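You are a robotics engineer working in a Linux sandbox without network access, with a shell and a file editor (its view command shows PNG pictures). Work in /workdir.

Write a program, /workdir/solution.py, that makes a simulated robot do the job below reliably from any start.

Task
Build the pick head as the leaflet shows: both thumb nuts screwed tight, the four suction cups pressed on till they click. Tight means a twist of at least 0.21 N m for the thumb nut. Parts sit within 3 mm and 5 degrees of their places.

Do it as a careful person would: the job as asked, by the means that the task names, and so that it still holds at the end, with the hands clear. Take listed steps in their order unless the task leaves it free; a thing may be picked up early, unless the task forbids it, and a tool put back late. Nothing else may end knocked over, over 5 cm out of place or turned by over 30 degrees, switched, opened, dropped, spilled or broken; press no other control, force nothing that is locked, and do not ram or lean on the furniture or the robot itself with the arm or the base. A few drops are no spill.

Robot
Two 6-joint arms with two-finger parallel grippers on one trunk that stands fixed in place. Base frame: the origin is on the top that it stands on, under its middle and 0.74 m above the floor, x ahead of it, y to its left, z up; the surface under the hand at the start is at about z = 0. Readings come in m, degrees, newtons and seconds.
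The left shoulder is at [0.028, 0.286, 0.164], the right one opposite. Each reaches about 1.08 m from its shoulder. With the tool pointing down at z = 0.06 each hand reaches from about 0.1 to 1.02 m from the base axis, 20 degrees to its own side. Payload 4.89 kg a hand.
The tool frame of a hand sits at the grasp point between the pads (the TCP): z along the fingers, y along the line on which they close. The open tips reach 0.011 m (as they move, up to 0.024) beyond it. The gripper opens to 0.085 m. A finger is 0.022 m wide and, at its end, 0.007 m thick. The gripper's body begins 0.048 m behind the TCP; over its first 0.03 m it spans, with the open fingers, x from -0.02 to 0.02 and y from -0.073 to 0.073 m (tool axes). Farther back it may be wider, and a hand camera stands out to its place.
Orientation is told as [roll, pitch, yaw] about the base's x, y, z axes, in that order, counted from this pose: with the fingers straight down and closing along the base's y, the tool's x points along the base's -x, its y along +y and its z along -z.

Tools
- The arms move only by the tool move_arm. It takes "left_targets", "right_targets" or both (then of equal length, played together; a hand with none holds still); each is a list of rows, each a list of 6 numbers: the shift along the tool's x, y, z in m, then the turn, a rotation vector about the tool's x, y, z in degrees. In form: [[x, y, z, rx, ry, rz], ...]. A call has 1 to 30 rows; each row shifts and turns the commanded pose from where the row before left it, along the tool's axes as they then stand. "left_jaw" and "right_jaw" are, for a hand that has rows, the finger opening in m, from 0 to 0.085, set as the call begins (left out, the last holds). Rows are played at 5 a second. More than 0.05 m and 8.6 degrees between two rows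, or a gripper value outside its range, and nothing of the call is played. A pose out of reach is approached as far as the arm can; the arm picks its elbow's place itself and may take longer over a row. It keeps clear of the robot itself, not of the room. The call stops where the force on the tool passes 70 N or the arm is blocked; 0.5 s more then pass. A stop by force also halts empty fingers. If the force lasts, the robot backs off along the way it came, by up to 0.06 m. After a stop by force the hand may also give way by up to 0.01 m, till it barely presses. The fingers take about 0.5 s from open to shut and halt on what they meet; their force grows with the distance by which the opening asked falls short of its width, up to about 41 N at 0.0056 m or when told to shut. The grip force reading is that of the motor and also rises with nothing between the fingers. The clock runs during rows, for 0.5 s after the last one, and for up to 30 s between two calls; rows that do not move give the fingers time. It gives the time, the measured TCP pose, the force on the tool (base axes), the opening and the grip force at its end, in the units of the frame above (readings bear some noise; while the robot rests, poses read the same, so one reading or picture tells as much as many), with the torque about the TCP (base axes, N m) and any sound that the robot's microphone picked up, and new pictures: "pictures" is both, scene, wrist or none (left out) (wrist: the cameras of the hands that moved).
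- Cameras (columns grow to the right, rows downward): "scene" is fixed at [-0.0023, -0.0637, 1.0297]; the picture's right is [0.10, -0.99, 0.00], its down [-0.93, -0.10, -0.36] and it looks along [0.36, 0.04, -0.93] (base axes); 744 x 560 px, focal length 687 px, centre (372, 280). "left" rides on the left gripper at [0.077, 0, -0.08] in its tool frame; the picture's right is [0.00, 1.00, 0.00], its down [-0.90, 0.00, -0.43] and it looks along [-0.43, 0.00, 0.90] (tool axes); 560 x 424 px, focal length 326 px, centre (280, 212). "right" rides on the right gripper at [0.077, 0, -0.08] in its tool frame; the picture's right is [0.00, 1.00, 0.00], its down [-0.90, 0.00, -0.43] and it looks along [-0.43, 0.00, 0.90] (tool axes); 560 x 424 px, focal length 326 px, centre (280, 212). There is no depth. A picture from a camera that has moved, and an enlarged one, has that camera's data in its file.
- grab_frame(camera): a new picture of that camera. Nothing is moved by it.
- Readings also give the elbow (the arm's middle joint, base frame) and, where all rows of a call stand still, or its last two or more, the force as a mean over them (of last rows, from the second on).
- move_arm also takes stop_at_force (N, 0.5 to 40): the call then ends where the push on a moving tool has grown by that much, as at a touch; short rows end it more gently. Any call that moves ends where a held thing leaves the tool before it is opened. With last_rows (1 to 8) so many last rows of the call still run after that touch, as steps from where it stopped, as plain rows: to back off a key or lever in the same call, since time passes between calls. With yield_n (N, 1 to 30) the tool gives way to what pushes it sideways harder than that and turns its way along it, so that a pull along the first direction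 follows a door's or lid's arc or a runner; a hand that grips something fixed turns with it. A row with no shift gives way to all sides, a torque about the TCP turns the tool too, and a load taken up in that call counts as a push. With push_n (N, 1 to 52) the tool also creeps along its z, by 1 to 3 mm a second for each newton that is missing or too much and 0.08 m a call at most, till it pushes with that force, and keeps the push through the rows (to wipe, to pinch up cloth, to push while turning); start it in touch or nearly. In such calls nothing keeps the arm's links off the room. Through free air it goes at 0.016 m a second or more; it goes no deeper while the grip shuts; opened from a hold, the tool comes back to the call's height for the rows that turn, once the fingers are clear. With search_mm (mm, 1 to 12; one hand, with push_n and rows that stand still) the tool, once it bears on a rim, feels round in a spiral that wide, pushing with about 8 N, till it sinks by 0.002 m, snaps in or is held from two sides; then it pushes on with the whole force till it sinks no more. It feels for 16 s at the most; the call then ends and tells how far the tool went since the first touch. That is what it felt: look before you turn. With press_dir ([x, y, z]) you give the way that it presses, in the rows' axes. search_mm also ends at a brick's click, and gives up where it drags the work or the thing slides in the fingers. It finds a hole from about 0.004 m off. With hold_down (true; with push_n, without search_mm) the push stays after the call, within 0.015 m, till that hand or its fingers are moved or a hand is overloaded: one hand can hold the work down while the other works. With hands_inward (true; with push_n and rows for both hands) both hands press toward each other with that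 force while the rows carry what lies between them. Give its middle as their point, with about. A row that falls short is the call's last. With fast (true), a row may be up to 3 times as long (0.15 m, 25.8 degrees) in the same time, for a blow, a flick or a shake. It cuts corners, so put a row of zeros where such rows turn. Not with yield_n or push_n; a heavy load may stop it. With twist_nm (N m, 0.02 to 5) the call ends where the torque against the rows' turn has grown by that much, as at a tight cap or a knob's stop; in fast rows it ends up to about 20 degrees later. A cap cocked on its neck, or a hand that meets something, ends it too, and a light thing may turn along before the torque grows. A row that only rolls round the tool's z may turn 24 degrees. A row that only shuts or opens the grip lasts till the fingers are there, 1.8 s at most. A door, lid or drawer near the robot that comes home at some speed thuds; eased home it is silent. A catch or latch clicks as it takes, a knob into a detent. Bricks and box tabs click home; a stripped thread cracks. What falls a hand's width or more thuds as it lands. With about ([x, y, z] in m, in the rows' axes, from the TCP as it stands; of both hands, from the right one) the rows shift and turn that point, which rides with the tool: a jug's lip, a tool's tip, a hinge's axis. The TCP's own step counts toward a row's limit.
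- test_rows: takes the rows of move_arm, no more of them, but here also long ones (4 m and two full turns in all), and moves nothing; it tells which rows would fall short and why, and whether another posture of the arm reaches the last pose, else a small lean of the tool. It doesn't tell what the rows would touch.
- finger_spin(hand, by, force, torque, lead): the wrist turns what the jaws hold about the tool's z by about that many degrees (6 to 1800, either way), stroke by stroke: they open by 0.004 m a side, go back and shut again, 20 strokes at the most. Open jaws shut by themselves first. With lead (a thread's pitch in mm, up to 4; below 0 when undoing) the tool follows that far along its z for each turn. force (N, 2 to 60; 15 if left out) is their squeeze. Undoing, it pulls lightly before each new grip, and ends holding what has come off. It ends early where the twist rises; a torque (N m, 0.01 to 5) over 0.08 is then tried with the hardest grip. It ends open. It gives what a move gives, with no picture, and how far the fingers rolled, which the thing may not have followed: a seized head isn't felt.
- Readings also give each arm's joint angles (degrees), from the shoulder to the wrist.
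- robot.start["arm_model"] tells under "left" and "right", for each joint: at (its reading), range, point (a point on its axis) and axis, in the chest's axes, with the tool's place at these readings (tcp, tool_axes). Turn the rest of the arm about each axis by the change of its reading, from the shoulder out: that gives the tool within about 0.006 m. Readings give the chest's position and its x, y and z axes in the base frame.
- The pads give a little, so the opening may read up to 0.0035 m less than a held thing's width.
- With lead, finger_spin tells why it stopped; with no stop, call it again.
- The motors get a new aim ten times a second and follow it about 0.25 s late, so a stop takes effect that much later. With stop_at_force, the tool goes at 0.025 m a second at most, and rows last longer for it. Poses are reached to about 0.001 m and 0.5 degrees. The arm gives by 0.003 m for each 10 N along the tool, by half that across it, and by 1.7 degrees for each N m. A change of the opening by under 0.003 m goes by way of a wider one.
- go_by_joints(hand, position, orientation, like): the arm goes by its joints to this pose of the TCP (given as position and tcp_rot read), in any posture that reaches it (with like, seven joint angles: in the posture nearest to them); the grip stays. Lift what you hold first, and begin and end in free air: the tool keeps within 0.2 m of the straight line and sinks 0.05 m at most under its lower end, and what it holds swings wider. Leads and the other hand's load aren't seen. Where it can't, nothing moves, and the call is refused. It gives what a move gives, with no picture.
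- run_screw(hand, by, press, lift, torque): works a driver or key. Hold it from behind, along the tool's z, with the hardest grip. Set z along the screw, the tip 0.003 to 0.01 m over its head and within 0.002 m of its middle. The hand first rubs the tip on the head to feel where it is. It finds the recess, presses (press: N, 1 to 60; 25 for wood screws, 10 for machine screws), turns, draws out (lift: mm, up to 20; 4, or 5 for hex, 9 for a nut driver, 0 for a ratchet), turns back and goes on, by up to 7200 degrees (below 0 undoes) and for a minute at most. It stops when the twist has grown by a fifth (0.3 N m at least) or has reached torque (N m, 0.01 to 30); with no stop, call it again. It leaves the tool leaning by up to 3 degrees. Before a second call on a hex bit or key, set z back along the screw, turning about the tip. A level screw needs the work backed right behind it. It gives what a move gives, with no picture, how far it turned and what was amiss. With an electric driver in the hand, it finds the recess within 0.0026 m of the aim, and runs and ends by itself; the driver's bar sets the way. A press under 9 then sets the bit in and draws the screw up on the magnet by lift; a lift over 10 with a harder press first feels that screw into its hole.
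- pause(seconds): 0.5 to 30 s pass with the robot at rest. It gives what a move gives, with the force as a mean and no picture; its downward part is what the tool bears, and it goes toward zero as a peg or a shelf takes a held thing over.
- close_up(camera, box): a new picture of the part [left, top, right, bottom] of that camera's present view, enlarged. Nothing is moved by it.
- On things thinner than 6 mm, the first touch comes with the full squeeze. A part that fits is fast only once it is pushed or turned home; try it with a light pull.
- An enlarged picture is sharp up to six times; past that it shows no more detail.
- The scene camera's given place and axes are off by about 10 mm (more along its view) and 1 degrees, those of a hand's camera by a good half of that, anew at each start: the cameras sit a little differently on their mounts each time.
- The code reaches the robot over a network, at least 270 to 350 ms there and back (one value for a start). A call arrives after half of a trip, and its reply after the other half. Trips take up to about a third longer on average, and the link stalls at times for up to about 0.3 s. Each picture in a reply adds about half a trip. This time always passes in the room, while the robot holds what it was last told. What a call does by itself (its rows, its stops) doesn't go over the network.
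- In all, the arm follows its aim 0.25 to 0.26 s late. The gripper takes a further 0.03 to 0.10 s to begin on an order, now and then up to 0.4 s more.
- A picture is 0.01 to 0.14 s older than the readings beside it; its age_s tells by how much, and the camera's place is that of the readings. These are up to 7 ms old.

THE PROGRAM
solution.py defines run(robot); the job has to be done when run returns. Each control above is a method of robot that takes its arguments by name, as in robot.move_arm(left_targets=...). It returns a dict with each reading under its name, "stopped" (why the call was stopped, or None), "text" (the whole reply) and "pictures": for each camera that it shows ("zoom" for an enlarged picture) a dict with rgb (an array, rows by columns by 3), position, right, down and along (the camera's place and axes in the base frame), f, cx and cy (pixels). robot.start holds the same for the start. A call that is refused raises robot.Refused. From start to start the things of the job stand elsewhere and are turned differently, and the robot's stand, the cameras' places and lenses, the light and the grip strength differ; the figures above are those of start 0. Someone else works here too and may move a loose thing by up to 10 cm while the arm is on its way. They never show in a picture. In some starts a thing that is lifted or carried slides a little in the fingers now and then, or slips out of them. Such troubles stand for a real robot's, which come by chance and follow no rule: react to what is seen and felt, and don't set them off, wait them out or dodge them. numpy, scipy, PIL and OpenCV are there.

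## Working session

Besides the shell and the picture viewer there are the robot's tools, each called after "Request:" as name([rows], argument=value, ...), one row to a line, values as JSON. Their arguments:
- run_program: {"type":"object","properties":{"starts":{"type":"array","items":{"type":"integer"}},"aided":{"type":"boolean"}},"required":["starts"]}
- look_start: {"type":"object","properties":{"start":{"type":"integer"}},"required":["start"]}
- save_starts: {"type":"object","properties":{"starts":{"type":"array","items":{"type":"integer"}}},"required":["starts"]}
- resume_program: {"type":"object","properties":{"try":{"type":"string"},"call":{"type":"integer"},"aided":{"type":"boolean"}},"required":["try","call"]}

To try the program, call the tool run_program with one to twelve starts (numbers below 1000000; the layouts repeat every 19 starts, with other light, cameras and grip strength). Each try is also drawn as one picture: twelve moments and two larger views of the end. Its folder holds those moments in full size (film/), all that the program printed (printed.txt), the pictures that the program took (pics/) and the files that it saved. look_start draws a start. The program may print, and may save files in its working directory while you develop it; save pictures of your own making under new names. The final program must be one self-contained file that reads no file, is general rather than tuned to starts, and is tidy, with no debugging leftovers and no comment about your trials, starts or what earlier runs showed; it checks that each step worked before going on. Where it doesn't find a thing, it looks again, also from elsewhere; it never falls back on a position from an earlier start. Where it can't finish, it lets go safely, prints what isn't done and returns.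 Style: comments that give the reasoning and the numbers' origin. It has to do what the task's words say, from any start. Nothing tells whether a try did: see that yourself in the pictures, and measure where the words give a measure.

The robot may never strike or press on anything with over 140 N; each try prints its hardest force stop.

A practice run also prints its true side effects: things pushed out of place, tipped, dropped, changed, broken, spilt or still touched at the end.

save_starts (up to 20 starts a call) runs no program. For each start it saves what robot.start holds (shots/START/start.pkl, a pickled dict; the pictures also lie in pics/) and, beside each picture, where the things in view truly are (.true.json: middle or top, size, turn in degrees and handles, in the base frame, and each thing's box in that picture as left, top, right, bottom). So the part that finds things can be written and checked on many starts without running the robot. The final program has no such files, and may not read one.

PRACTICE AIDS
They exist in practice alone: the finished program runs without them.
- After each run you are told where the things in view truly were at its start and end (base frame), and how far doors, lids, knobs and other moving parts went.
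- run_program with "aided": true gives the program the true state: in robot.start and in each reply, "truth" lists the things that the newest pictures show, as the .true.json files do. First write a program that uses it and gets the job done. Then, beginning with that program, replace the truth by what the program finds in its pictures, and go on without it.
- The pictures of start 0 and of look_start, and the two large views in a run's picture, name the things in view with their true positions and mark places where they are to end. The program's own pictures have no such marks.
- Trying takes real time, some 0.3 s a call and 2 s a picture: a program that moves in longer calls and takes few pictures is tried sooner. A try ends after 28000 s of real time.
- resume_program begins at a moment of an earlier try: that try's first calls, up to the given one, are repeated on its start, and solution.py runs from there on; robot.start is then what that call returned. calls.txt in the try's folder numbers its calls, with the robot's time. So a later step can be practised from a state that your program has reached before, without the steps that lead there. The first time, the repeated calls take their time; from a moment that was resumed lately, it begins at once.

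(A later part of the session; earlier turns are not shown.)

```bash
cd /workdir; ls; wc -l src/*.py; cat src/10_base.py src/20_shapes.py
```

```text
dev
pics
runs
shots
solution.py
src
start0
truth.py
  126 src/10_base.py
  166 src/20_shapes.py
  152 src/30_arm.py
  377 src/40_view.py
  138 src/50_bench.py
  277 src/60_hand.py
  286 src/70_survey.py
  188 src/80_plan.py
  271 src/90_job.py
 1981 total
"""Builds the four-nozzle pick head in the leaflet's order.

Four guide bushes go into the body's bores, four stems into the bushes, the
keeper plate over stems and studs, two thumb nuts onto the studs (screwed
tight) and four suction cups onto the stems (pressed till they click).

Everything is found with the two hand cameras, by matching the edges of shape
models. The cameras are first calibrated on the body. Each part is looked at
just before it is gripped, measured in the fingers before it is fitted, and
looked at again afterwards. Lengths are in metres, except in the shape tables
(millimetres); a pose is a 4 x 4 matrix in the base frame.
"""
import contextlib
import copy
import functools
import itertools
import math
import re
from dataclasses import dataclass, replace

import cv2
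import numpy as np
from scipy import fft, linalg, ndimage
from scipy.spatial.transform import Rotation

MM = 0.001
X, Y, UP = np.eye(3)


class Setback(Exception):
    """One attempt went wrong; looking again and retrying may help."""


class OutOfReach(Setback):
    """An arm can't get where it was meant to."""


class GiveUp(Exception):
    """The job can't be carried on."""


# ------------------------------------------------------------------ geometry

def first(pair):
    return pair[0]


def unit(v):
    return v / np.maximum(np.linalg.norm(v, axis=-1, keepdims=True), 1e-12)


def frame(rotation=np.eye(3), place=(0, 0, 0)):
    pose = np.eye(4)
    pose[:3, :3], pose[:3, 3] = rotation, place
    return pose


def turn(axis, degrees):
    return Rotation.from_rotvec(unit(np.asarray(axis, float)) * math.radians(degrees)).as_matrix()


def rotvec(rotation):
    return Rotation.from_matrix(rotation).as_rotvec()


def align(a, b):
    """The smallest rotation that takes direction a to direction b."""
    normal = np.cross(a, b)
    return turn(normal if normal.any() else np.cross(a, (0.6, 0.8, 0)), angle(a, b))


def angle(a, b):
    return math.degrees(math.acos(np.clip(unit(a) @ unit(b), -1, 1)))


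def shifted(pose, shift):
    moved = pose.copy()
    moved[..., :3, 3] += shift
    return moved


def nudged(pose, step):
    """The pose moved by step = (shift, rotation vector about its own origin)."""
    return frame(Rotation.from_rotvec(step[3:]).as_matrix() @ pose[:3, :3], pose[:3, 3] + step[:3])


def difference(pose, reference):
    """The step that nudges the reference onto the pose."""
    return np.r_[pose[:3, 3] - reference[:3, 3], rotvec(pose[:3, :3] @ reference[:3, :3].T)]


def carry(pose, points):
    """Points given in a frame (or a stack of frames), in the frame's parent."""
    return np.asarray(points) @ np.swapaxes(pose[..., :3, :3], -1, -2) + (
        pose[:3, 3] if pose.ndim == 2 else pose[..., None, :3, 3])


def chain(a, b, radius, count):
    """Spheres (x, y, z, radius) from a to b; the ends may be stacks of points."""
    share = np.linspace(0, 1, count)[:, None]
    centres = np.asarray(a, float)[..., None, :] * (1 - share) + np.asarray(b, float)[..., None, :] * share
    return np.concatenate([centres, np.full(centres.shape[:-1] + (1,), radius)], -1)


def carry_spheres(pose, spheres):
    centres = carry(pose, spheres[:, :3])
    return np.concatenate([centres, np.broadcast_to(spheres[:, 3:], centres.shape[:-1] + (1,))], -1)


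def sphere_gap(a, b):
    """Smallest gap between two (stacks of) sets of spheres."""
    squares = ((a[..., :, None, :3] ** 2).sum(-1) + (b[..., None, :, :3] ** 2).sum(-1)
               - 2 * a[..., :3] @ np.swapaxes(b[..., :3], -1, -2))
    return (np.sqrt(abs(squares)) - a[..., :, None, 3] - b[..., None, :, 3]).min((-1, -2))


def grid(*axes):
    return np.array(list(itertools.product(*axes)), float)


def span(reach, step):
    """Values from -reach to reach, with 0 among them."""
    count = int(round(reach / step))
    return np.arange(-count, count + 1) * step


# -------------------------------------------------------------------- shapes
# Sizes were measured in enlarged pictures. A shape's origin is under its middle.
# An edge is a row of marks: each a point and a second one a little way along the edge.

def ring(radius, z, x=0.0, spacing=1.5):
    count = max(4, round(2 * math.pi * radius / spacing))
    at = np.linspace(0, 2 * math.pi, count, endpoint=False)[:, None] + [0, 0.02]
    return np.stack([x + radius * np.cos(at), radius * np.sin(at), z + 0 * at], -1) * MM


def line(a, b, spacing=1.5):
    count = max(1, round(math.dist(a, b) / spacing))
    share = ((np.arange(count)[:, None] + [0.45, 0.55]) / count)[..., None]
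    return (np.multiply(a, 1 - share) + np.multiply(b, share)) * MM


def rectangle(length, width, z):
    corners = [(x * length / 2, y * width / 2, z) for x, y in ((1, 1), (-1, 1), (-1, -1), (1, -1))]
    return np.vstack([line(corners[i - 1], corners[i], 5) for i in range(4)])


def box(length, width, bottom, top, x=0):
    return x, 0, length / 2, width / 2, 0, bottom, top


def cylinder(radius, bottom, top, x=0, y=0):
    return x, y, 0, 0, radius, bottom, top


class Shape:
    """A union of boxes and cylinders, with the edges that show from above."""

    def __init__(self, name, solids, edges=()):
        self.name, self.solids, self.marks = name, np.array(solids) * MM, np.vstack(edges) if edges else None
        x, y, half_length, half_width, radius, _, top = self.solids.T
        self.height, self.deck = top.max(), top[0]  # other things may stand on the first solid
        self.girth = (np.hypot(abs(x) + half_length, abs(y) + half_width) + radius).max()
        self.radius = math.hypot(self.girth, self.height / 2)
        # Coarse spheres round the shape, for when it is carried.
        breadth = (half_width + radius).max()
        end = np.array([half_length.max(), 0, max(self.height / 2 - breadth / 2, 0)])
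        self.spheres = chain(UP * self.height / 2 - end, UP * self.height / 2 + end, 1.15 * breadth, 11)

    def edges(self, eye):
        return self.marks

    def distance(self, points):
        x, y, half_length, half_width, radius, bottom, top = self.solids.T[..., None].astype(np.float32)
        px, py, pz = points.reshape(-1, 3).T.astype(np.float32, order="C")

        def outside(a, b):
            return np.sqrt(np.maximum(a, 0) ** 2 + np.maximum(b, 0) ** 2) + np.minimum(np.maximum(a, b), 0)

        sideways = outside(abs(px - x) - half_length, abs(py - y) - half_width) - radius
        return outside(sideways, np.maximum(bottom - pz, pz - top)).min(0).reshape(points.shape[:-1])

    def corners(self, margin=0.0):
        """For each solid, points that span it."""
        at = np.radians(np.arange(15, 360, 30))
        x, y, half_length, half_width, radius, bottom, top = self.solids.T[..., None]
        px = x + np.sign(np.cos(at)) * half_length + (radius + margin) * np.cos(at)
        py = y + np.sign(np.sin(at)) * half_width + (radius + margin) * np.sin(at)
        return np.concatenate([np.stack([px, py, z + 0 * px], -1) for z in (bottom, top)], 1)


class Turned(Shape):
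    """A part made by turning a profile (z, radius) about z; rings are further circular edges."""

    def __init__(self, name, profile, rings):
        steps = [(z0, z1, max(r0, r1)) for (z0, r0), (z1, r1) in itertools.pairwise(profile) if z1 > z0]
        super().__init__(name, [cylinder(r, z0, z1) for z0, z1, r in steps])
        self.profile = np.array(profile, float)
        self.shoulder = self.profile[self.profile[:, 1].argmax(), 0] * MM  # where it hangs when sunk in a hole
        self.rings = np.vstack([ring(r, z) for z, r in [*profile, *rings]])

    def edges(self, eye):
        """The edges hardly change with the eye's place, so they are kept per 3 degrees and 25 % of range."""
        toward = eye - UP * self.height / 2
        seen = self._edges_from(round(angle(toward, UP) / 3) * 3, round(math.log(np.linalg.norm(toward), 1.25)))
        return seen @ turn(UP, math.degrees(math.atan2(eye[1], eye[0]))).T

    @functools.cache
    def _edges_from(self, zenith, log_range):
        eye = (turn(Y, zenith) @ UP * 1.25 ** log_range + UP * self.height / 2) / MM
        marks = [self.rings]
        for (z0, r0), (z1, r1) in itertools.pairwise(self.profile):
            # Each conical stretch has two outlines, where the sight lines graze it.
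            cos = (r0 + (r1 - r0) * (eye[2] - z0) / (z1 - z0)) / max(eye[0], 1e-6) if z1 > z0 else 2
            if abs(cos) < 1:
                for sin in (math.sqrt(1 - cos ** 2), -math.sqrt(1 - cos ** 2)):
                    marks.append(line((r0 * cos, r0 * sin, z0), (r1 * cos, r1 * sin, z1)))
        marks = np.vstack(marks)
        start = marks[:, :1] / MM
        rays = start + unit(eye - start) * np.geomspace(0.5, 60, 40)[:, None]
        inside = np.hypot(rays[..., 0], rays[..., 1]) + 0.1 < np.interp(rays[..., 2], *self.profile.T, 0, 0)
        return marks[~inside.any(1)].astype(np.float32)


BORES, STUDS = (-54, -18, 18, 54), (-100, 100)  # along the body
BODY = Shape("body",
             [box(230, 50, 0, 36), box(230, 78, 0, 6), box(120, 78, 0, 26),  # block, foot, air fittings
              *(cylinder(r, 36, top, x) for x in STUDS for r, top in ((9, 49), (4, 71)))],
             [rectangle(230, 50, 36), *(ring(7, 36, x, 3) for x in BORES), *(ring(9, 49, x, 3) for x in STUDS),
              *(line((-115, y, 6), (115, y, 6), 6) for y in (-39, 39))])
RACK = Shape("nozzle rack", [box(172, 96, 0, 32)], [rectangle(172, 96, 32)])
BOARD = Shape("peg board",  # its pegs may be along either side
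              [box(172, 96, 0, 10), *(cylinder(2, 10, 16, x, y) for x in (-63, -21, 21, 63) for y in (-26, 26))],
              [rectangle(172, 96, 10)])
REST = Shape("plate rest", [box(164, 12, 0, 14), box(12, 50, 0, 14, -76), box(12, 50, 0, 14, 76)])
PLATE = Shape("keeper plate", [box(230, 30, 0, 8)],
              [rectangle(230, 30, 8), *(ring(6.5, 8, x, 3) for x in BORES), *(ring(4.5, 8, x, 3) for x in STUDS)])
BUSH = Turned("guide bush", [(0, 5.75), (1.5, 6.95), (18, 6.95), (18, 10.95), (26.9, 10.8)],
              [(27, 5.25), (26, 4.2), (0, 4.2)])
STEM = Turned("nozzle stem", [(0, 2.9), (1.3, 3.95), (25, 3.95), (25, 8.95), (28, 8.95), (28, 5.95), (51.6, 5.75),
                              (51.6, 2.35), (57.2, 2.35), (58.5, 1.6)], [(58.5, 0.8)])
NUT = Turned("thumb nut", [(0, 8.5), (4, 8.5), (4, 13.8), (14, 13.8)], [(14, 4.4), (0, 4.4)])
CUP = Turned("suction cup", [(0, 7.7), (8.6, 7.9), (10.3, 6.5), (12, 8.4), (14, 6.5), (17.8, 9.1)],
             [(14.6, 1), (0, 2.7)])
KINDS = ((BUSH, NUT), (CUP,), (STEM,))  # the small parts by colour: brass, blue, steel
SMALL = sum(KINDS, ())


@dataclass(eq=False)
class Thing:
    shape: Shape
    pose: np.ndarray

    @property
    def middle(self):
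        return self.pose[:3, 3] + self.axis * (self.shape.height / 2)

    @property
    def axis(self):
        return self.pose[:3, 2]

    def local(self, points):
        return (points - self.pose[:3, 3]) @ self.pose[:3, :3]

    def distance(self, points):
        return self.shape.distance(self.local(points))

    def corners(self, margin=0.0):
        return carry(self.pose, self.shape.corners(margin))

    def flipped(self):
        return Thing(self.shape, self.pose @ frame(turn(X, 180), UP * self.shape.height))


@dataclass(frozen=True)
class Step:
    """One picture of the leaflet. Its heights are those of the part's bottom above the bench."""
    shape: Shape
    places: tuple  # along the body, in mm
    entry: float  # where the part first meets what it goes into or onto
    home: float  # where it comes to rest
    short: float  # let go this much higher it spares the fingertips and slides the rest; a cup is pushed past
    bands: tuple  # where it can be gripped, as (from, to, width) in mm; the first band serves to fit it
    lie: float = 90  # its tilt when it lies on its side, by its profile and its centre of mass


STEPS = (Step(BUSH, BORES, entry=0.036, home=0.018, short=0.008, bands=((18, 27, 22), (2, 18, 14)), lie=78),
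         Step(STEM, BORES, entry=0.045, home=0.020, short=0.004, bands=((28, 52, 12), (2, 25, 8)), lie=98),
         Step(PLATE, (0,), entry=0.0785, home=0.049, short=0.0, bands=((0, 8, 30),)),
         Step(NUT, STUDS, entry=0.071, home=0.064, short=0.0, bands=((4, 14, 27.6),)),
         Step(CUP, BORES, entry=0.0785, home=0.072, short=-0.002, bands=((0, 18, 18),), lie=86))
STEP_OF = {step.shape: step for step in STEPS}
```

```bash
cd /workdir; cat src/30_arm.py src/40_view.py
```

```text
# ------------------------------------------------------------ the robot's shape

FINGERS_DOWN = np.diag([-1.0, 1.0, -1.0])  # the tool's axes when its angles read zero
# The hand camera's nominal place; its axes are the picture's right, down and along.
CAMERA = frame(turn(Y, -25.5) @ turn(UP, 90), (0.077, 0, -0.08))
WIDE_OPEN = 0.085
PAD_HALF_WIDTH = 0.011
FINGER = Shape("finger", [box(23, 14, -50, 0.5)])  # its end, a little oversize, from the tip backward


def tool_axes(roll, pitch, yaw):
    return Rotation.from_euler("xyz", [roll, pitch, yaw], degrees=True).as_matrix() @ FINGERS_DOWN


def tip_reach(jaw):
    """How far the tips lie beyond the TCP: they swing on 57 mm links, 11 mm out when open."""
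    return math.sqrt(0.05715 ** 2 - (jaw / 2 - 0.0049) ** 2) - 0.0323


def palm_spheres(jaw):
    """The gripper without its fingers' ends, in the tool frame; after the data sheet and side views of it."""
    tip, half = tip_reach(jaw), jaw / 2
    parts = [chain((0, 0, -0.065), (0, 0, -0.085), 0.024, 2),
             chain((0, 0, -0.115), (0, 0, -0.145), 0.040, 2),
             chain((0.05, 0, -0.120), (0.083, 0, -0.105), 0.024, 2),  # camera on its stalk
             chain((-0.042, 0, -0.100), (-0.042, 0, -0.115), 0.021, 2)]  # connector box
    for side in (-1, 1):
        knuckle = (0, side * (0.047 + jaw / 10), -0.072)
        parts += [chain((0, side * (half + 0.010), tip - 0.050), knuckle, 0.015, 5),
                  chain((0, side * (half + 0.004), tip - 0.058), (0, side * 0.015, -0.066), 0.020, 3),
                  chain(knuckle, (0, side * 0.025, -0.088), 0.018, 3)]
    return np.vstack(parts)


@functools.cache
def hand_spheres(jaw):
    """The whole gripper, coarsely, for free travel."""
    tip, middle = tip_reach(jaw), jaw / 2 + 0.006
    return np.vstack([palm_spheres(jaw),
                      *(chain((0, y, tip - 0.008), (0, y, tip - 0.04), 0.013, 4) for y in (-middle, middle))])


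def jaw_for(width, margin):
    """The opening with which to come down over a part that may be off by the margin."""
    return width + 2 * (margin + 0.002)


@functools.cache
def grip_spheres(width, jaw):
    """The room that the gripper needs to shut on a part from that opening; the fingers as exact points."""
    tip, wide = tip_reach(width), PAD_HALF_WIDTH
    pads = grid(np.linspace(-wide, wide, 7), np.outer([-1, 1], [width / 2 + 0.002, jaw / 2 + 0.007]).flat,
                tip - np.array([0, 4, 9, 15, 22, 30, 38]) * MM)
    backs = grid(np.linspace(-wide + 0.002, wide - 0.002, 5), [-jaw / 2 - 0.0135, jaw / 2 + 0.0135],
                 tip - np.array([7, 12, 18, 26, 34, 42]) * MM)
    points = np.vstack([pads, backs])
    return np.vstack([palm_spheres(jaw), np.c_[points, np.zeros(len(points))]])


# The robot's own mast between the arms: foot, bracket and pole.
MAST = np.vstack([chain((0, 0, 0.01), (0, 0, 0.05), 0.05, 2),
                  chain((-0.04, 0, 0.115), (0.035, 0, 0.115), 0.032, 3),
                  chain((0, 0, 0.14), (0, 0, 0.86), 0.02, 25)])


class Linkage:
    """Kinematics of one arm, elbow up. The left arm is the right one's mirror image."""

    # Link lengths, as the distances between the axes in robot.start["arm_model"].
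    UPPER, FORE, ASIDE, WRIST, HAND = 0.425, 0.392, 0.134, 0.100, 0.242

    def __init__(self, name, start):
        model = start["arm_model"][name]
        self.side = 1 if name == "right" else -1
        self.base = np.add(model["point"][0], start["chest position"])
        self.limits = np.radians(np.delete(model["range"], 2, axis=0))  # the third entry is no joint

    def _plane(self, swing):
        cos, sin, zero = np.cos(swing), np.sin(swing), np.zeros_like(swing)
        return np.stack([cos, self.side * sin, zero], -1), np.stack([-sin, self.side * cos, zero], -1)

    def _skeleton(self, q):
        out, across = self._plane(q[..., 0])
        lift, bend, tip, sway = (q[..., i, None] for i in range(1, 5))
        elbow = self.base + self.UPPER * (np.sin(lift) * out + np.cos(lift) * UP)
        wrist = elbow + self.FORE * (np.sin(lift + bend) * out + np.cos(lift + bend) * UP)
        lean = lift + bend - tip
        link = np.cos(lean) * out - np.sin(lean) * UP
        z = np.cos(sway) * across - np.sin(sway) * (np.sin(lean) * out + np.cos(lean) * UP)
        return across, elbow, wrist, link, z

    def forward(self, q):
        across, _, wrist, link, z = self._skeleton(q)
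        x = -np.cos(q[..., 5:]) * link - self.side * np.sin(q[..., 5:]) * np.cross(z, link)
        place = wrist + self.ASIDE * across + self.WRIST * link + self.HAND * z
        pose = np.zeros(q.shape[:-1] + (4, 4))
        pose[..., :3, :], pose[..., 3, 3] = np.stack([x, np.cross(z, x), z, place], -1), 1
        return pose

    def inverse(self, pose, spare=0.03):
        """Joint angles for (a stack of) tool poses, and whether the arm can take them with so many radians to spare."""
        x, z = pose[..., :3, 0], pose[..., :3, 2]
        centre = pose[..., :3, 3] - self.HAND * z - self.base
        radius = np.hypot(centre[..., 0], centre[..., 1])
        swing = (np.arctan2(self.side * centre[..., 1], centre[..., 0])
                 - np.arcsin(self.ASIDE / np.maximum(radius, self.ASIDE)))
        out, across = self._plane(swing)
        sway = np.arccos(np.clip((z * across).sum(-1), -1, 1))
        lean = np.arctan2(-(z * out).sum(-1), -z[..., 2])
        link = np.cos(lean)[..., None] * out - np.sin(lean)[..., None] * UP
        wrist = centre - self.WRIST * link
        ahead, above = (wrist * out).sum(-1), wrist[..., 2]
        cos_bend = (ahead ** 2 + above ** 2 - self.UPPER ** 2 - self.FORE ** 2) / (2 * self.UPPER * self.FORE)
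        bend = np.arccos(np.clip(cos_bend, -1, 1))
        lift = np.arctan2(ahead, above) - np.arctan2(self.FORE * np.sin(bend),
                                                     self.UPPER + self.FORE * np.cos(bend))
        roll = self.side * np.arctan2(-(x * np.cross(z, link)).sum(-1), -(x * link).sum(-1))
        q = np.stack([swing, lift, bend, lift + bend - lean, sway, roll], -1)
        # The last three terms keep clear of the singular postures of shoulder, elbow and wrist.
        able = (((q > self.limits[:, 0] + spare) & (q < self.limits[:, 1] - spare)).all(-1)
                & (radius > self.ASIDE * (1.08 + spare)) & (bend > 0.22 + spare) & (np.sin(sway) > 0.27 + spare))
        return q, able

    def spheres(self, q):
        """The links as spheres: (pedestal and upper arm, elbow and forearm, wrist)."""
        across, elbow, wrist, link, z = self._skeleton(q)
        base = np.broadcast_to(self.base, across.shape)
        corner = wrist + self.ASIDE * across
        centre = corner + self.WRIST * link
        root = [chain(base - 0.15 * UP, base - 0.12 * UP, 0.072, 2),
                chain(base - 0.08 * UP, base + 0.01 * UP, 0.062, 3),
                chain(base + 0.04 * across, base + 0.15 * across, 0.062, 4),
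                chain(base + 0.138 * across, elbow + 0.138 * across, 0.055, 12)]
        fore = [chain(elbow + 0.02 * across, elbow + 0.15 * across, 0.06, 4),
                chain(elbow + 0.007 * across, wrist + 0.007 * across, 0.043, 12)]
        hand = [chain(wrist - 0.005 * across, corner, 0.042, 5),
                chain(corner - 0.015 * link, centre, 0.042, 4),
                chain(centre - 0.02 * z, centre + 0.08 * z, 0.042, 4)]
        return [np.concatenate(links, -2) for links in (root, fore, hand)]

    def all_spheres(self, q, jaw):
        return np.concatenate([*self.spheres(q), carry_spheres(self.forward(q), hand_spheres(jaw))], -2)

    def own_gap(self, q, jaw):
        """How far the moving links stay from this arm's other links and from the mast."""
        root, fore, wrist = self.spheres(q)
        gripper = carry_spheres(self.forward(q), hand_spheres(jaw))
        hand = np.concatenate([wrist, gripper], -2)
        return np.min([sphere_gap(hand, root), sphere_gap(gripper, fore),
                       sphere_gap(np.concatenate([root, fore, hand], -2), MAST)], axis=0)


# ------------------------------------------------------------------ pictures

def sample(image, pixels, outside=0):
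    """The image's values at the nearest pixels."""
    column, row = np.moveaxis(np.rint(pixels).astype(int), -1, 0)
    within = (column >= 0) & (column < image.shape[1]) & (row >= 0) & (row < image.shape[0])
    return np.where(within, image[row * within, column * within], outside)


def edge_field(rgb):
    """Edges as complex numbers: the phase is twice the direction across the edge, so light-to-dark
    and dark-to-light are alike; the size nears 1 once the contrast is well above the grain,
    whose energy is 1 to 2."""
    image = rgb.astype(np.float32)
    dx, dy = (cv2.Sobel(image, -1, *order, scale=1 / 8) for order in ((1, 0), (0, 1)))
    xx, yy, xy = (cv2.transform(a * b, np.ones((1, 3))) for a, b in ((dx, dx), (dy, dy), (dx, dy)))
    return (xx - yy + 2j * xy) / (xx + yy + 8)


def blurred(image, sigma):
    if np.iscomplexobj(image):
        return blurred(image.real, sigma) + 1j * blurred(image.imag, sigma)
    return cv2.GaussianBlur(image, (0, 0), sigma)


def disc(width):
    return cv2.getStructuringElement(cv2.MORPH_ELLIPSE, (width, width))


def edge_phase(pixels):
    """What edge_field holds, conjugated, on an edge through these pairs of pixels."""
    along = unit(pixels[..., 1, :] - pixels[..., 0, :])
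    return -(along[..., 0] - 1j * along[..., 1]) ** 2


@dataclass(eq=False)
class View:
    """A hand camera's picture. Its place follows from the tool's pose and the hand's calibration."""
    hand: "Hand"
    tool: np.ndarray
    rgb: np.ndarray
    focal: float
    centre: np.ndarray
    robot: np.ndarray  # the robot's spheres when the picture was taken

    @property
    def camera(self):
        return self.tool @ self.hand.mount

    @property
    def eye(self):
        return self.camera[:3, 3]

    def project(self, points):
        camera = self.camera
        seen = (points - camera[:3, 3]) @ camera[:3, :3]
        return seen[..., :2] * (self.focal / np.maximum(seen[..., 2:], 0.01)) + self.centre

    def grain(self, point):
        """The size of a pixel at that point."""
        return (point - self.eye) @ self.camera[:3, 2] / self.focal

    def clear(self):
        """The pixels that the robot doesn't cover, with room for an uncalibrated camera."""
        height, width = self.rgb.shape[:2]
        column, row = np.meshgrid(np.linspace(0, width, 70), np.linspace(0, height, 53))
        rays = unit(np.dstack([column - self.centre[0], row - self.centre[1], self.focal + 0 * row]))
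        centres = (self.robot[:, :3] - self.eye) @ self.camera[:3, :3]
        # The arm's joints have square rims beyond their spheres, and are as blue as the bench.
        radii = self.robot[:, 3] + np.where((self.robot[:, 3] > 0.041) & (self.robot[:, 2] > 0.12), 0.02, 0.005)
        tangent = (centres ** 2).sum(1) - radii ** 2
        covered = (rays @ centres[tangent > 0].T > np.sqrt(tangent[tangent > 0])).any(-1)
        return cv2.resize(covered.astype(np.float32), (width, height)) < 0.3

    def shows(self, points):
        return sample(self.clear, self.project(points), False)

    def tint(self):
        """Log of blue over red, less the bench's own. Shadows and exposure cancel in this ratio."""
        return blueness(self.rgb) - self.hand.bench_tint

    def hue(self, shape):
        """How much each pixel has the part's colour; clearly so from 1 on. Steel has none of its own."""
        if shape is CUP:
            return self.tint() / 0.3
        if shape in (BUSH, NUT):  # brass has more green than blue, unless it mirrors the bench
            return 0.5 + np.log((self.rgb[..., 1] + np.float32(4)) / (self.rgb[..., 2] + np.float32(4))) / 0.7
        return np.ones(self.rgb.shape[:2])

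    def edges(self, shape):
        """The edge field where it could come from that shape: this leaves out shadows and most clutter."""
        return edge_field(self.rgb) * self.clear * cv2.dilate(np.uint8(self.hue(shape) > 0.5), disc(5))

    def around(self, point, radius, grain):
        """The cut-out round a point, shrunk where its pixels are finer than the grain."""
        size = np.array(self.rgb.shape[1::-1])
        middle, reach = self.project(point), radius / self.grain(point)
        low = np.clip(middle - reach, 0, size - 16).astype(int)
        high = np.clip(middle + reach, low + 16, size).astype(int)
        scale = min(1.0, self.grain(point) / grain)
        rgb, clear = (cv2.resize(image[low[1]:high[1], low[0]:high[0]], None, fx=scale, fy=scale,
                                 interpolation=cv2.INTER_AREA) for image in (self.rgb, self.clear.view(np.uint8)))
        cut = replace(self, rgb=rgb, focal=self.focal * scale, centre=(self.centre - low + 0.5) * scale - 0.5)
        cut.clear = clear > 0
        return cut

    def cover(self, things, margin, decks=False):
        """For each pixel, the height of the thing (or just its deck) that it shows; NaN where it shows none."""
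        image = np.full(self.rgb.shape[:2], np.nan, np.float32)
        solids = [solid[len(solid) // 2 * decks:] for thing in things
                  for solid in thing.corners(margin)[:1 if decks else None]]
        for solid in sorted(solids, key=lambda corners: corners[:, 2].max()):
            if self.grain(solid).min() > 0:
                outline = cv2.convexHull(np.rint(self.project(solid)).astype(np.int32))
                cv2.fillConvexPoly(image, outline, float(solid[:, 2].max()))
        return image

    def marks(self, thing, others=()):
        """The thing's edge marks, in its own frame, that neither the robot nor the others hide."""
        marks = thing.shape.edges(thing.local(self.eye))
        points = carry(thing.pose, marks[:, 0])
        shown = self.shows(points)
        middle = thing.middle
        for other in others:
            if math.dist(other.middle, middle) < other.shape.radius + thing.shape.radius + 0.03:
                rays = points[:, None] + unit(self.eye - points)[:, None] * np.geomspace(0.002, 0.1, 28)[:, None]
                shown &= other.distance(rays).min(1) > -0.2 * MM
        return marks[shown]


def blueness(rgb):
    logs = np.log(rgb[..., ::2] + np.float32(4))
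    return logs[..., 1] - logs[..., 0]


# ------------------------------------------------------- fitting shapes to edges

def spread(shift, degrees, axes=np.eye(3)):
    """How firmly a fit is tied to its first pose: the inverse covariance for these deviations."""
    deviation = np.r_[np.broadcast_to(shift, 3), np.radians(np.broadcast_to(degrees, 3))] + 1e-6
    both = np.kron(np.eye(2), axes)
    return both @ np.diag(deviation ** -2.0) @ both.T


STANDING = spread((0.01, 0.01, 0), (0, 0, 10))
MOUNTING = spread(0.007, 0.7)  # the data sheet's tolerance for a hand camera
COARSE, FINE = (1.0, 1.0), (0.5, 0.5, 0.25)  # a fit's passes, in mm a pixel; each pulls from 2 to 3 pixels off
SURE, FAINT = 0.5, 0.35  # the likeness from which a shape counts as found, and as present where expected


class Match:
    """Where one picture shows a thing's edges: the strongest edge near each projected mark."""

    def __init__(self, view, thing, marks, reach):
        pixels = view.project(carry(thing.pose, marks))
        along = unit(pixels[:, 1] - pixels[:, 0])
        across = along[:, ::-1] * [1, -1]
        steps = np.arange(-reach - 1, reach + 1.1, 0.5)
        comb = pixels[:, :1] + steps[:, None] * across[:, None]
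        colours = sum(cv2.remap(view.rgb, (comb + k * along[:, None]).astype(np.float32), None, cv2.INTER_CUBIC,
                                borderMode=cv2.BORDER_REPLICATE) / 3 for k in (-1, 0, 1))
        slope = np.linalg.norm(colours[:, 2:] - colours[:, :-2], axis=2)
        before, here, after, steps = slope[:, :-2], slope[:, 1:-1], slope[:, 2:], steps[2:-2]
        merit = np.sqrt(here) * ((here >= before) & (here > after)) * np.exp(-(steps / reach) ** 2)
        best = np.arange(len(marks)), merit.argmax(1)
        before, here, after = before[best], here[best], after[best]
        offset = steps[best[1]] + np.clip((before - after) / np.minimum(before - 2 * here + after, -1e-6), -1, 1) / 4
        self.view, self.points, self.across, self.reach = view, marks[:, 0], across, reach
        self.found = pixels[:, 0] + offset[:, None] * across
        self.weight = (merit[best] > 0) * here ** 2 / (here ** 2 + 8 ** 2)  # grain gives slopes of about 3

    def equations(self, pose):
        """Each mark's miss in pixels and weight, and its change with a step of the thing and of the mount."""
        view, points = self.view, carry(pose, self.points)
        camera, pixels = view.camera, view.project(points)
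        miss = ((self.found - pixels) * self.across).sum(1)
        inward = -((pixels - view.centre) * self.across).sum(1) / view.focal
        pull = np.c_[self.across, inward] @ camera[:3, :3].T / view.grain(points)[:, None]
        by_thing = np.c_[pull, np.cross(points - pose[:3, 3], pull)]
        by_mount = -np.c_[pull @ view.tool[:3, :3], np.cross(points - camera[:3, 3], pull) @ view.tool[:3, :3]]
        return miss, self.weight, by_thing, by_mount


def solve(thing, matches, start, tie, hands=()):
    """Moves the thing, and these hands' camera mounts, to suit the matches (robust Gauss-Newton)."""
    for slack in (4, 2, 1, 1):
        normal = linalg.block_diag(tie, *[MOUNTING] * len(hands))
        wish = normal @ np.concatenate([difference(start, thing.pose), *(difference(CAMERA, h.mount) for h in hands)])
        for match in matches:
            miss, weight, by_thing, by_mount = match.equations(thing.pose)
            slopes = np.hstack([by_thing, *(by_mount * (hand is match.view.hand) for hand in hands)])
            weight = weight / (1 + (miss / (slack * match.reach / 4)) ** 2)
            normal, wish = normal + slopes.T * weight @ slopes, wish + slopes.T @ (weight * miss)
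        steps = np.linalg.solve(normal, wish).reshape(-1, 6)
        thing.pose = nudged(thing.pose, steps[0])
        for hand, step in zip(hands, steps[1:]):
            hand.mount = nudged(hand.mount, step)


def fit(thing, views, tie, others=(), grains=COARSE + FINE):
    """A copy of the thing, drawn onto the edges in the views from coarse to fine."""
    fitted = Thing(thing.shape, thing.pose)
    for grain in grains:
        cuts = [view.around(fitted.middle, 1.3 * thing.shape.radius + 0.008, grain * MM) for view in views]
        marks = [(cut, cut.marks(fitted, others)) for cut in cuts]
        matches = [Match(cut, fitted, shown, 3 if grain >= 1 else 2) for cut, shown in marks if len(shown)]
        solve(fitted, matches, thing.pose, tie)
    return fitted


def likeness(thing, views, others=()):
    """How well the views show the thing's edges: about 0 on bare bench or clutter, 1 at the very best."""
    total = count = 0
    for view in views:
        cut = view.around(thing.middle, 1.3 * thing.shape.radius, 0.35 * MM)
        pixels = cut.project(carry(thing.pose, cut.marks(thing, others)))
        total += (sample(cut.edges(thing.shape), pixels[:, 0]) * edge_phase(pixels)).real.sum()
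        count += len(pixels)
    return total / max(count, 70)  # a few marks fit somewhere by chance; every shape has over 100


def likeliest(things, views, others):
    return max(((likeness(thing, views, others), thing) for thing in things), key=first)


class EdgeMap:
    """Tells for every place in an edge field at once how well some marks fit there."""

    def __init__(self, field, border):
        self.size = field.shape
        self.padded = [fft.next_fast_len(length + math.ceil(border)) for length in field.shape]
        self.spectrum = fft.fft2(blurred(field.astype(np.complex64), 1.0), self.padded)

    def scores(self, pixels):
        stamp = np.zeros(self.padded, np.complex64)
        at = -np.rint(pixels[:, 0, ::-1]).astype(int) % self.padded
        np.add.at(stamp, tuple(at.T), edge_phase(pixels) / len(pixels))
        return fft.ifft2(self.spectrum * fft.fft2(stamp)).real[:self.size[0], :self.size[1]]


def find_flat(shape, views, area, floor=0.0):
    """The best place for a level shape in the area (x from, x to, y from, y to), by its top face's edges.

    The views are mapped onto that face's plane, where the edges have one size and only slide and turn.
    """
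    cell, top = 0.0025, shape.marks[0, 0, 2]
    marks = shape.marks[np.isclose(shape.marks[:, 0, 2], top)]
    x, y = np.meshgrid(np.arange(*area[:2], cell), np.arange(*area[2:], cell))
    plane = np.dstack([x, y, floor + top + 0 * x])
    field, count = 0, 0
    for view in views:
        pixels = view.project(plane).astype(np.float32)
        shown = sample(view.clear, pixels, False)
        flat = cv2.remap(view.rgb, pixels, None, cv2.INTER_LINEAR, borderMode=cv2.BORDER_REPLICATE)
        field, count = field + edge_field(flat) * shown, count + shown
    edges, options = EdgeMap(field / np.maximum(count, 1), shape.radius / cell), []
    for yaw in range(0, 180, 3):  # all these shapes look the same after half a turn
        scores = edges.scores((marks @ turn(UP, yaw).T)[..., :2] / cell)
        options.append((scores.max(), yaw, scores.argmax()))
    _, yaw, at = max(options)
    return Thing(shape, frame(turn(UP, yaw), (x.flat[at], y.flat[at], floor)))


def posed(shape, middle, rotation):
    return Thing(shape, frame(rotation, middle - rotation[:, 2] * shape.height / 2))


def resting(shape, spot, yaw, tilt):
    """A part that is tilted so far, with its middle over the spot and its lowest point level with it."""
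    depth = -(shape.corners() @ turn(Y, tilt)[2]).min() + shape.height / 2 * math.cos(math.radians(tilt))
    return posed(shape, spot + depth * UP, turn(UP, yaw) @ turn(Y, tilt))


def shifts(reach, axes=np.eye(3), step=0.002):
    """Shifts up to the reach along each of the axes."""
    return grid(*(span(length, step) for length in reach)) @ axes.T


class Finder:
    """Searches the views for a part, within a radius of a place."""

    def __init__(self, shape, views, place, radius, others, grain=1.1 * MM):
        self.shape, self.views, self.place, self.others = shape, views, place, others
        self.cuts = [view.around(place, radius, grain) for view in views]
        self.maps = [EdgeMap(cut.edges(shape), shape.radius / cut.grain(place)) for cut in self.cuts]

    def slid(self, guess, moves):
        """The guess, shifted by that one of the moves which suits the edges best; with its score."""
        scores, middle = np.zeros(len(moves)), guess.middle
        for cut, edges in zip(self.cuts, self.maps):
            marks = cut.project(carry(guess.pose, guess.shape.edges(guess.local(cut.eye)))) - cut.project(middle)
            scores += sample(edges.scores(marks), cut.project(middle + moves))
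        return scores.max(), Thing(guess.shape, shifted(guess.pose, moves[scores.argmax()]))

    def leaders(self, guesses, moves, count):
        """The best few of the slid guesses that differ from each other."""
        chosen = []
        for _, thing in sorted((self.slid(guess, moves) for guess in guesses), key=first, reverse=True):
            if len(chosen) < count and all(angle(thing.axis, other.axis) > 15
                                           or math.dist(thing.middle, other.middle) > 0.005 for other in chosen):
                chosen.append(thing)
        return chosen

    def among(self, guesses, moves, tie, count=2):
        """The best fit that these guesses lead to, with its likeness."""
        fits = [fit(start, self.views, tie, self.others) for start in self.leaders(guesses, moves, count)]
        return likeliest(fits, self.views, self.others)

    def resting(self, floors, attitudes):
        return [resting(self.shape, np.r_[self.place[:2], z], *attitude) for z in floors for attitude in attitudes]

    def upright(self, floors):
        """Tries the part standing upright at these heights."""
        return max((self.among(self.resting([z], [(0, 0)]), shifts((0.012, 0.012, 0)), STANDING) for z in floors),
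                   key=first)

    def at_rest(self, floors, reach):
        """Tries the ways that a turned part rests on a level floor: upright, on its head, or lying any way round."""
        lying = [(yaw, STEP_OF[self.shape].lie) for yaw in range(0, 360, 8)]
        guesses = self.resting(floors, [(0, 0), (0, 180), *lying])
        fits = [settle(guess, self.views, self.others) for guess in self.leaders(guesses, shifts((reach, reach, 0)), 5)]
        return likeliest(fits, self.views, self.others)

    def askew(self, floors):
        """Tries every attitude of a turned part that leans on something, from about these heights up.

        Each tilt sends its own leaders on: seen end-on, a part would fit any round blob better at first.
        """
        step, fits = math.degrees(0.006 / self.shape.radius), []  # its ends move by 6 mm
        for tilt in 90 + span(90, 90 / round(90 / step)):
            yaws = np.linspace(0, 360, round(360 * math.sin(math.radians(tilt)) / step) or 1, endpoint=False)
            guesses = self.resting(np.add(floors, 0.005), grid(yaws, [tilt]))
            for guess in self.leaders(guesses, shifts((0.024, 0.024, 0.006)), 1 + (abs(tilt - 90) < 45)):
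                guess, = self.leaders(nods(guess, step / 2), shifts((0.004,) * 3), 1)
                fits.append(settle_askew(guess, self.views, self.others, step / 4))
        return likeliest(fits, self.views, self.others)


def nods(part, degrees):
    """The part as it is, and tipped so far in six directions."""
    turns = [np.eye(3), *(turn(turn(UP, yaw) @ X, degrees) for yaw in range(0, 360, 60))]
    return [posed(part.shape, part.middle, part.pose[:3, :3] @ nod) for nod in turns]


def settle(part, views, others):
    """A copy of the part, slid by up to 4 mm and turned a little on its floor to where it suits the edges best.

    Unlike a coarse fit, this isn't led astray by the highlights on steel.
    """
    finder = Finder(part.shape, views, part.middle, part.shape.radius + 0.008, others, 0.5 * MM)
    yaws = span(6, 2) if angle(part.axis, UP) % 180 > 2 else [0]
    guesses = [posed(part.shape, part.middle, turn(UP, yaw) @ part.pose[:3, :3]) for yaw in yaws]
    return fit(finder.leaders(guesses, shifts((0.004, 0.004, 0), step=0.5 * MM), 1)[0], views, STANDING, others, FINE)


def settle_askew(part, views, others, degrees):
    """The same for a part that may also lie higher or lower and be tipped by about that much."""
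    finder = Finder(part.shape, views, part.middle, part.shape.radius + 0.008, others, 0.5 * MM)
    for tip in (degrees, degrees / 2):
        part, = finder.leaders(nods(part, tip), shifts((0.003,) * 3, step=0.6 * MM), 1)
    return fit(part, views, spread(0.002, 4), others, FINE)


def confirm(thing, views, others):
    """Tells whether the views show a resting thing about where it is thought to be; if so, corrects its pose.

    Less proof is needed for a thing being just where it was than for its having moved.
    """
    stayed = fit(thing, views, spread((0.0005, 0.0005, 0), (0, 0, 0.3)), others, FINE)
    moved = settle(thing, views, others) if thing.shape in SMALL else fit(thing, views, STANDING, others)
    like_stayed, like_moved = (likeness(fitted, views, others) for fitted in (stayed, moved))
    if like_moved > max(SURE, like_stayed + 0.04):
        thing.pose = moved.pose
    elif like_stayed > FAINT:
        thing.pose = stayed.pose
    return like_moved > SURE or like_stayed > FAINT
```

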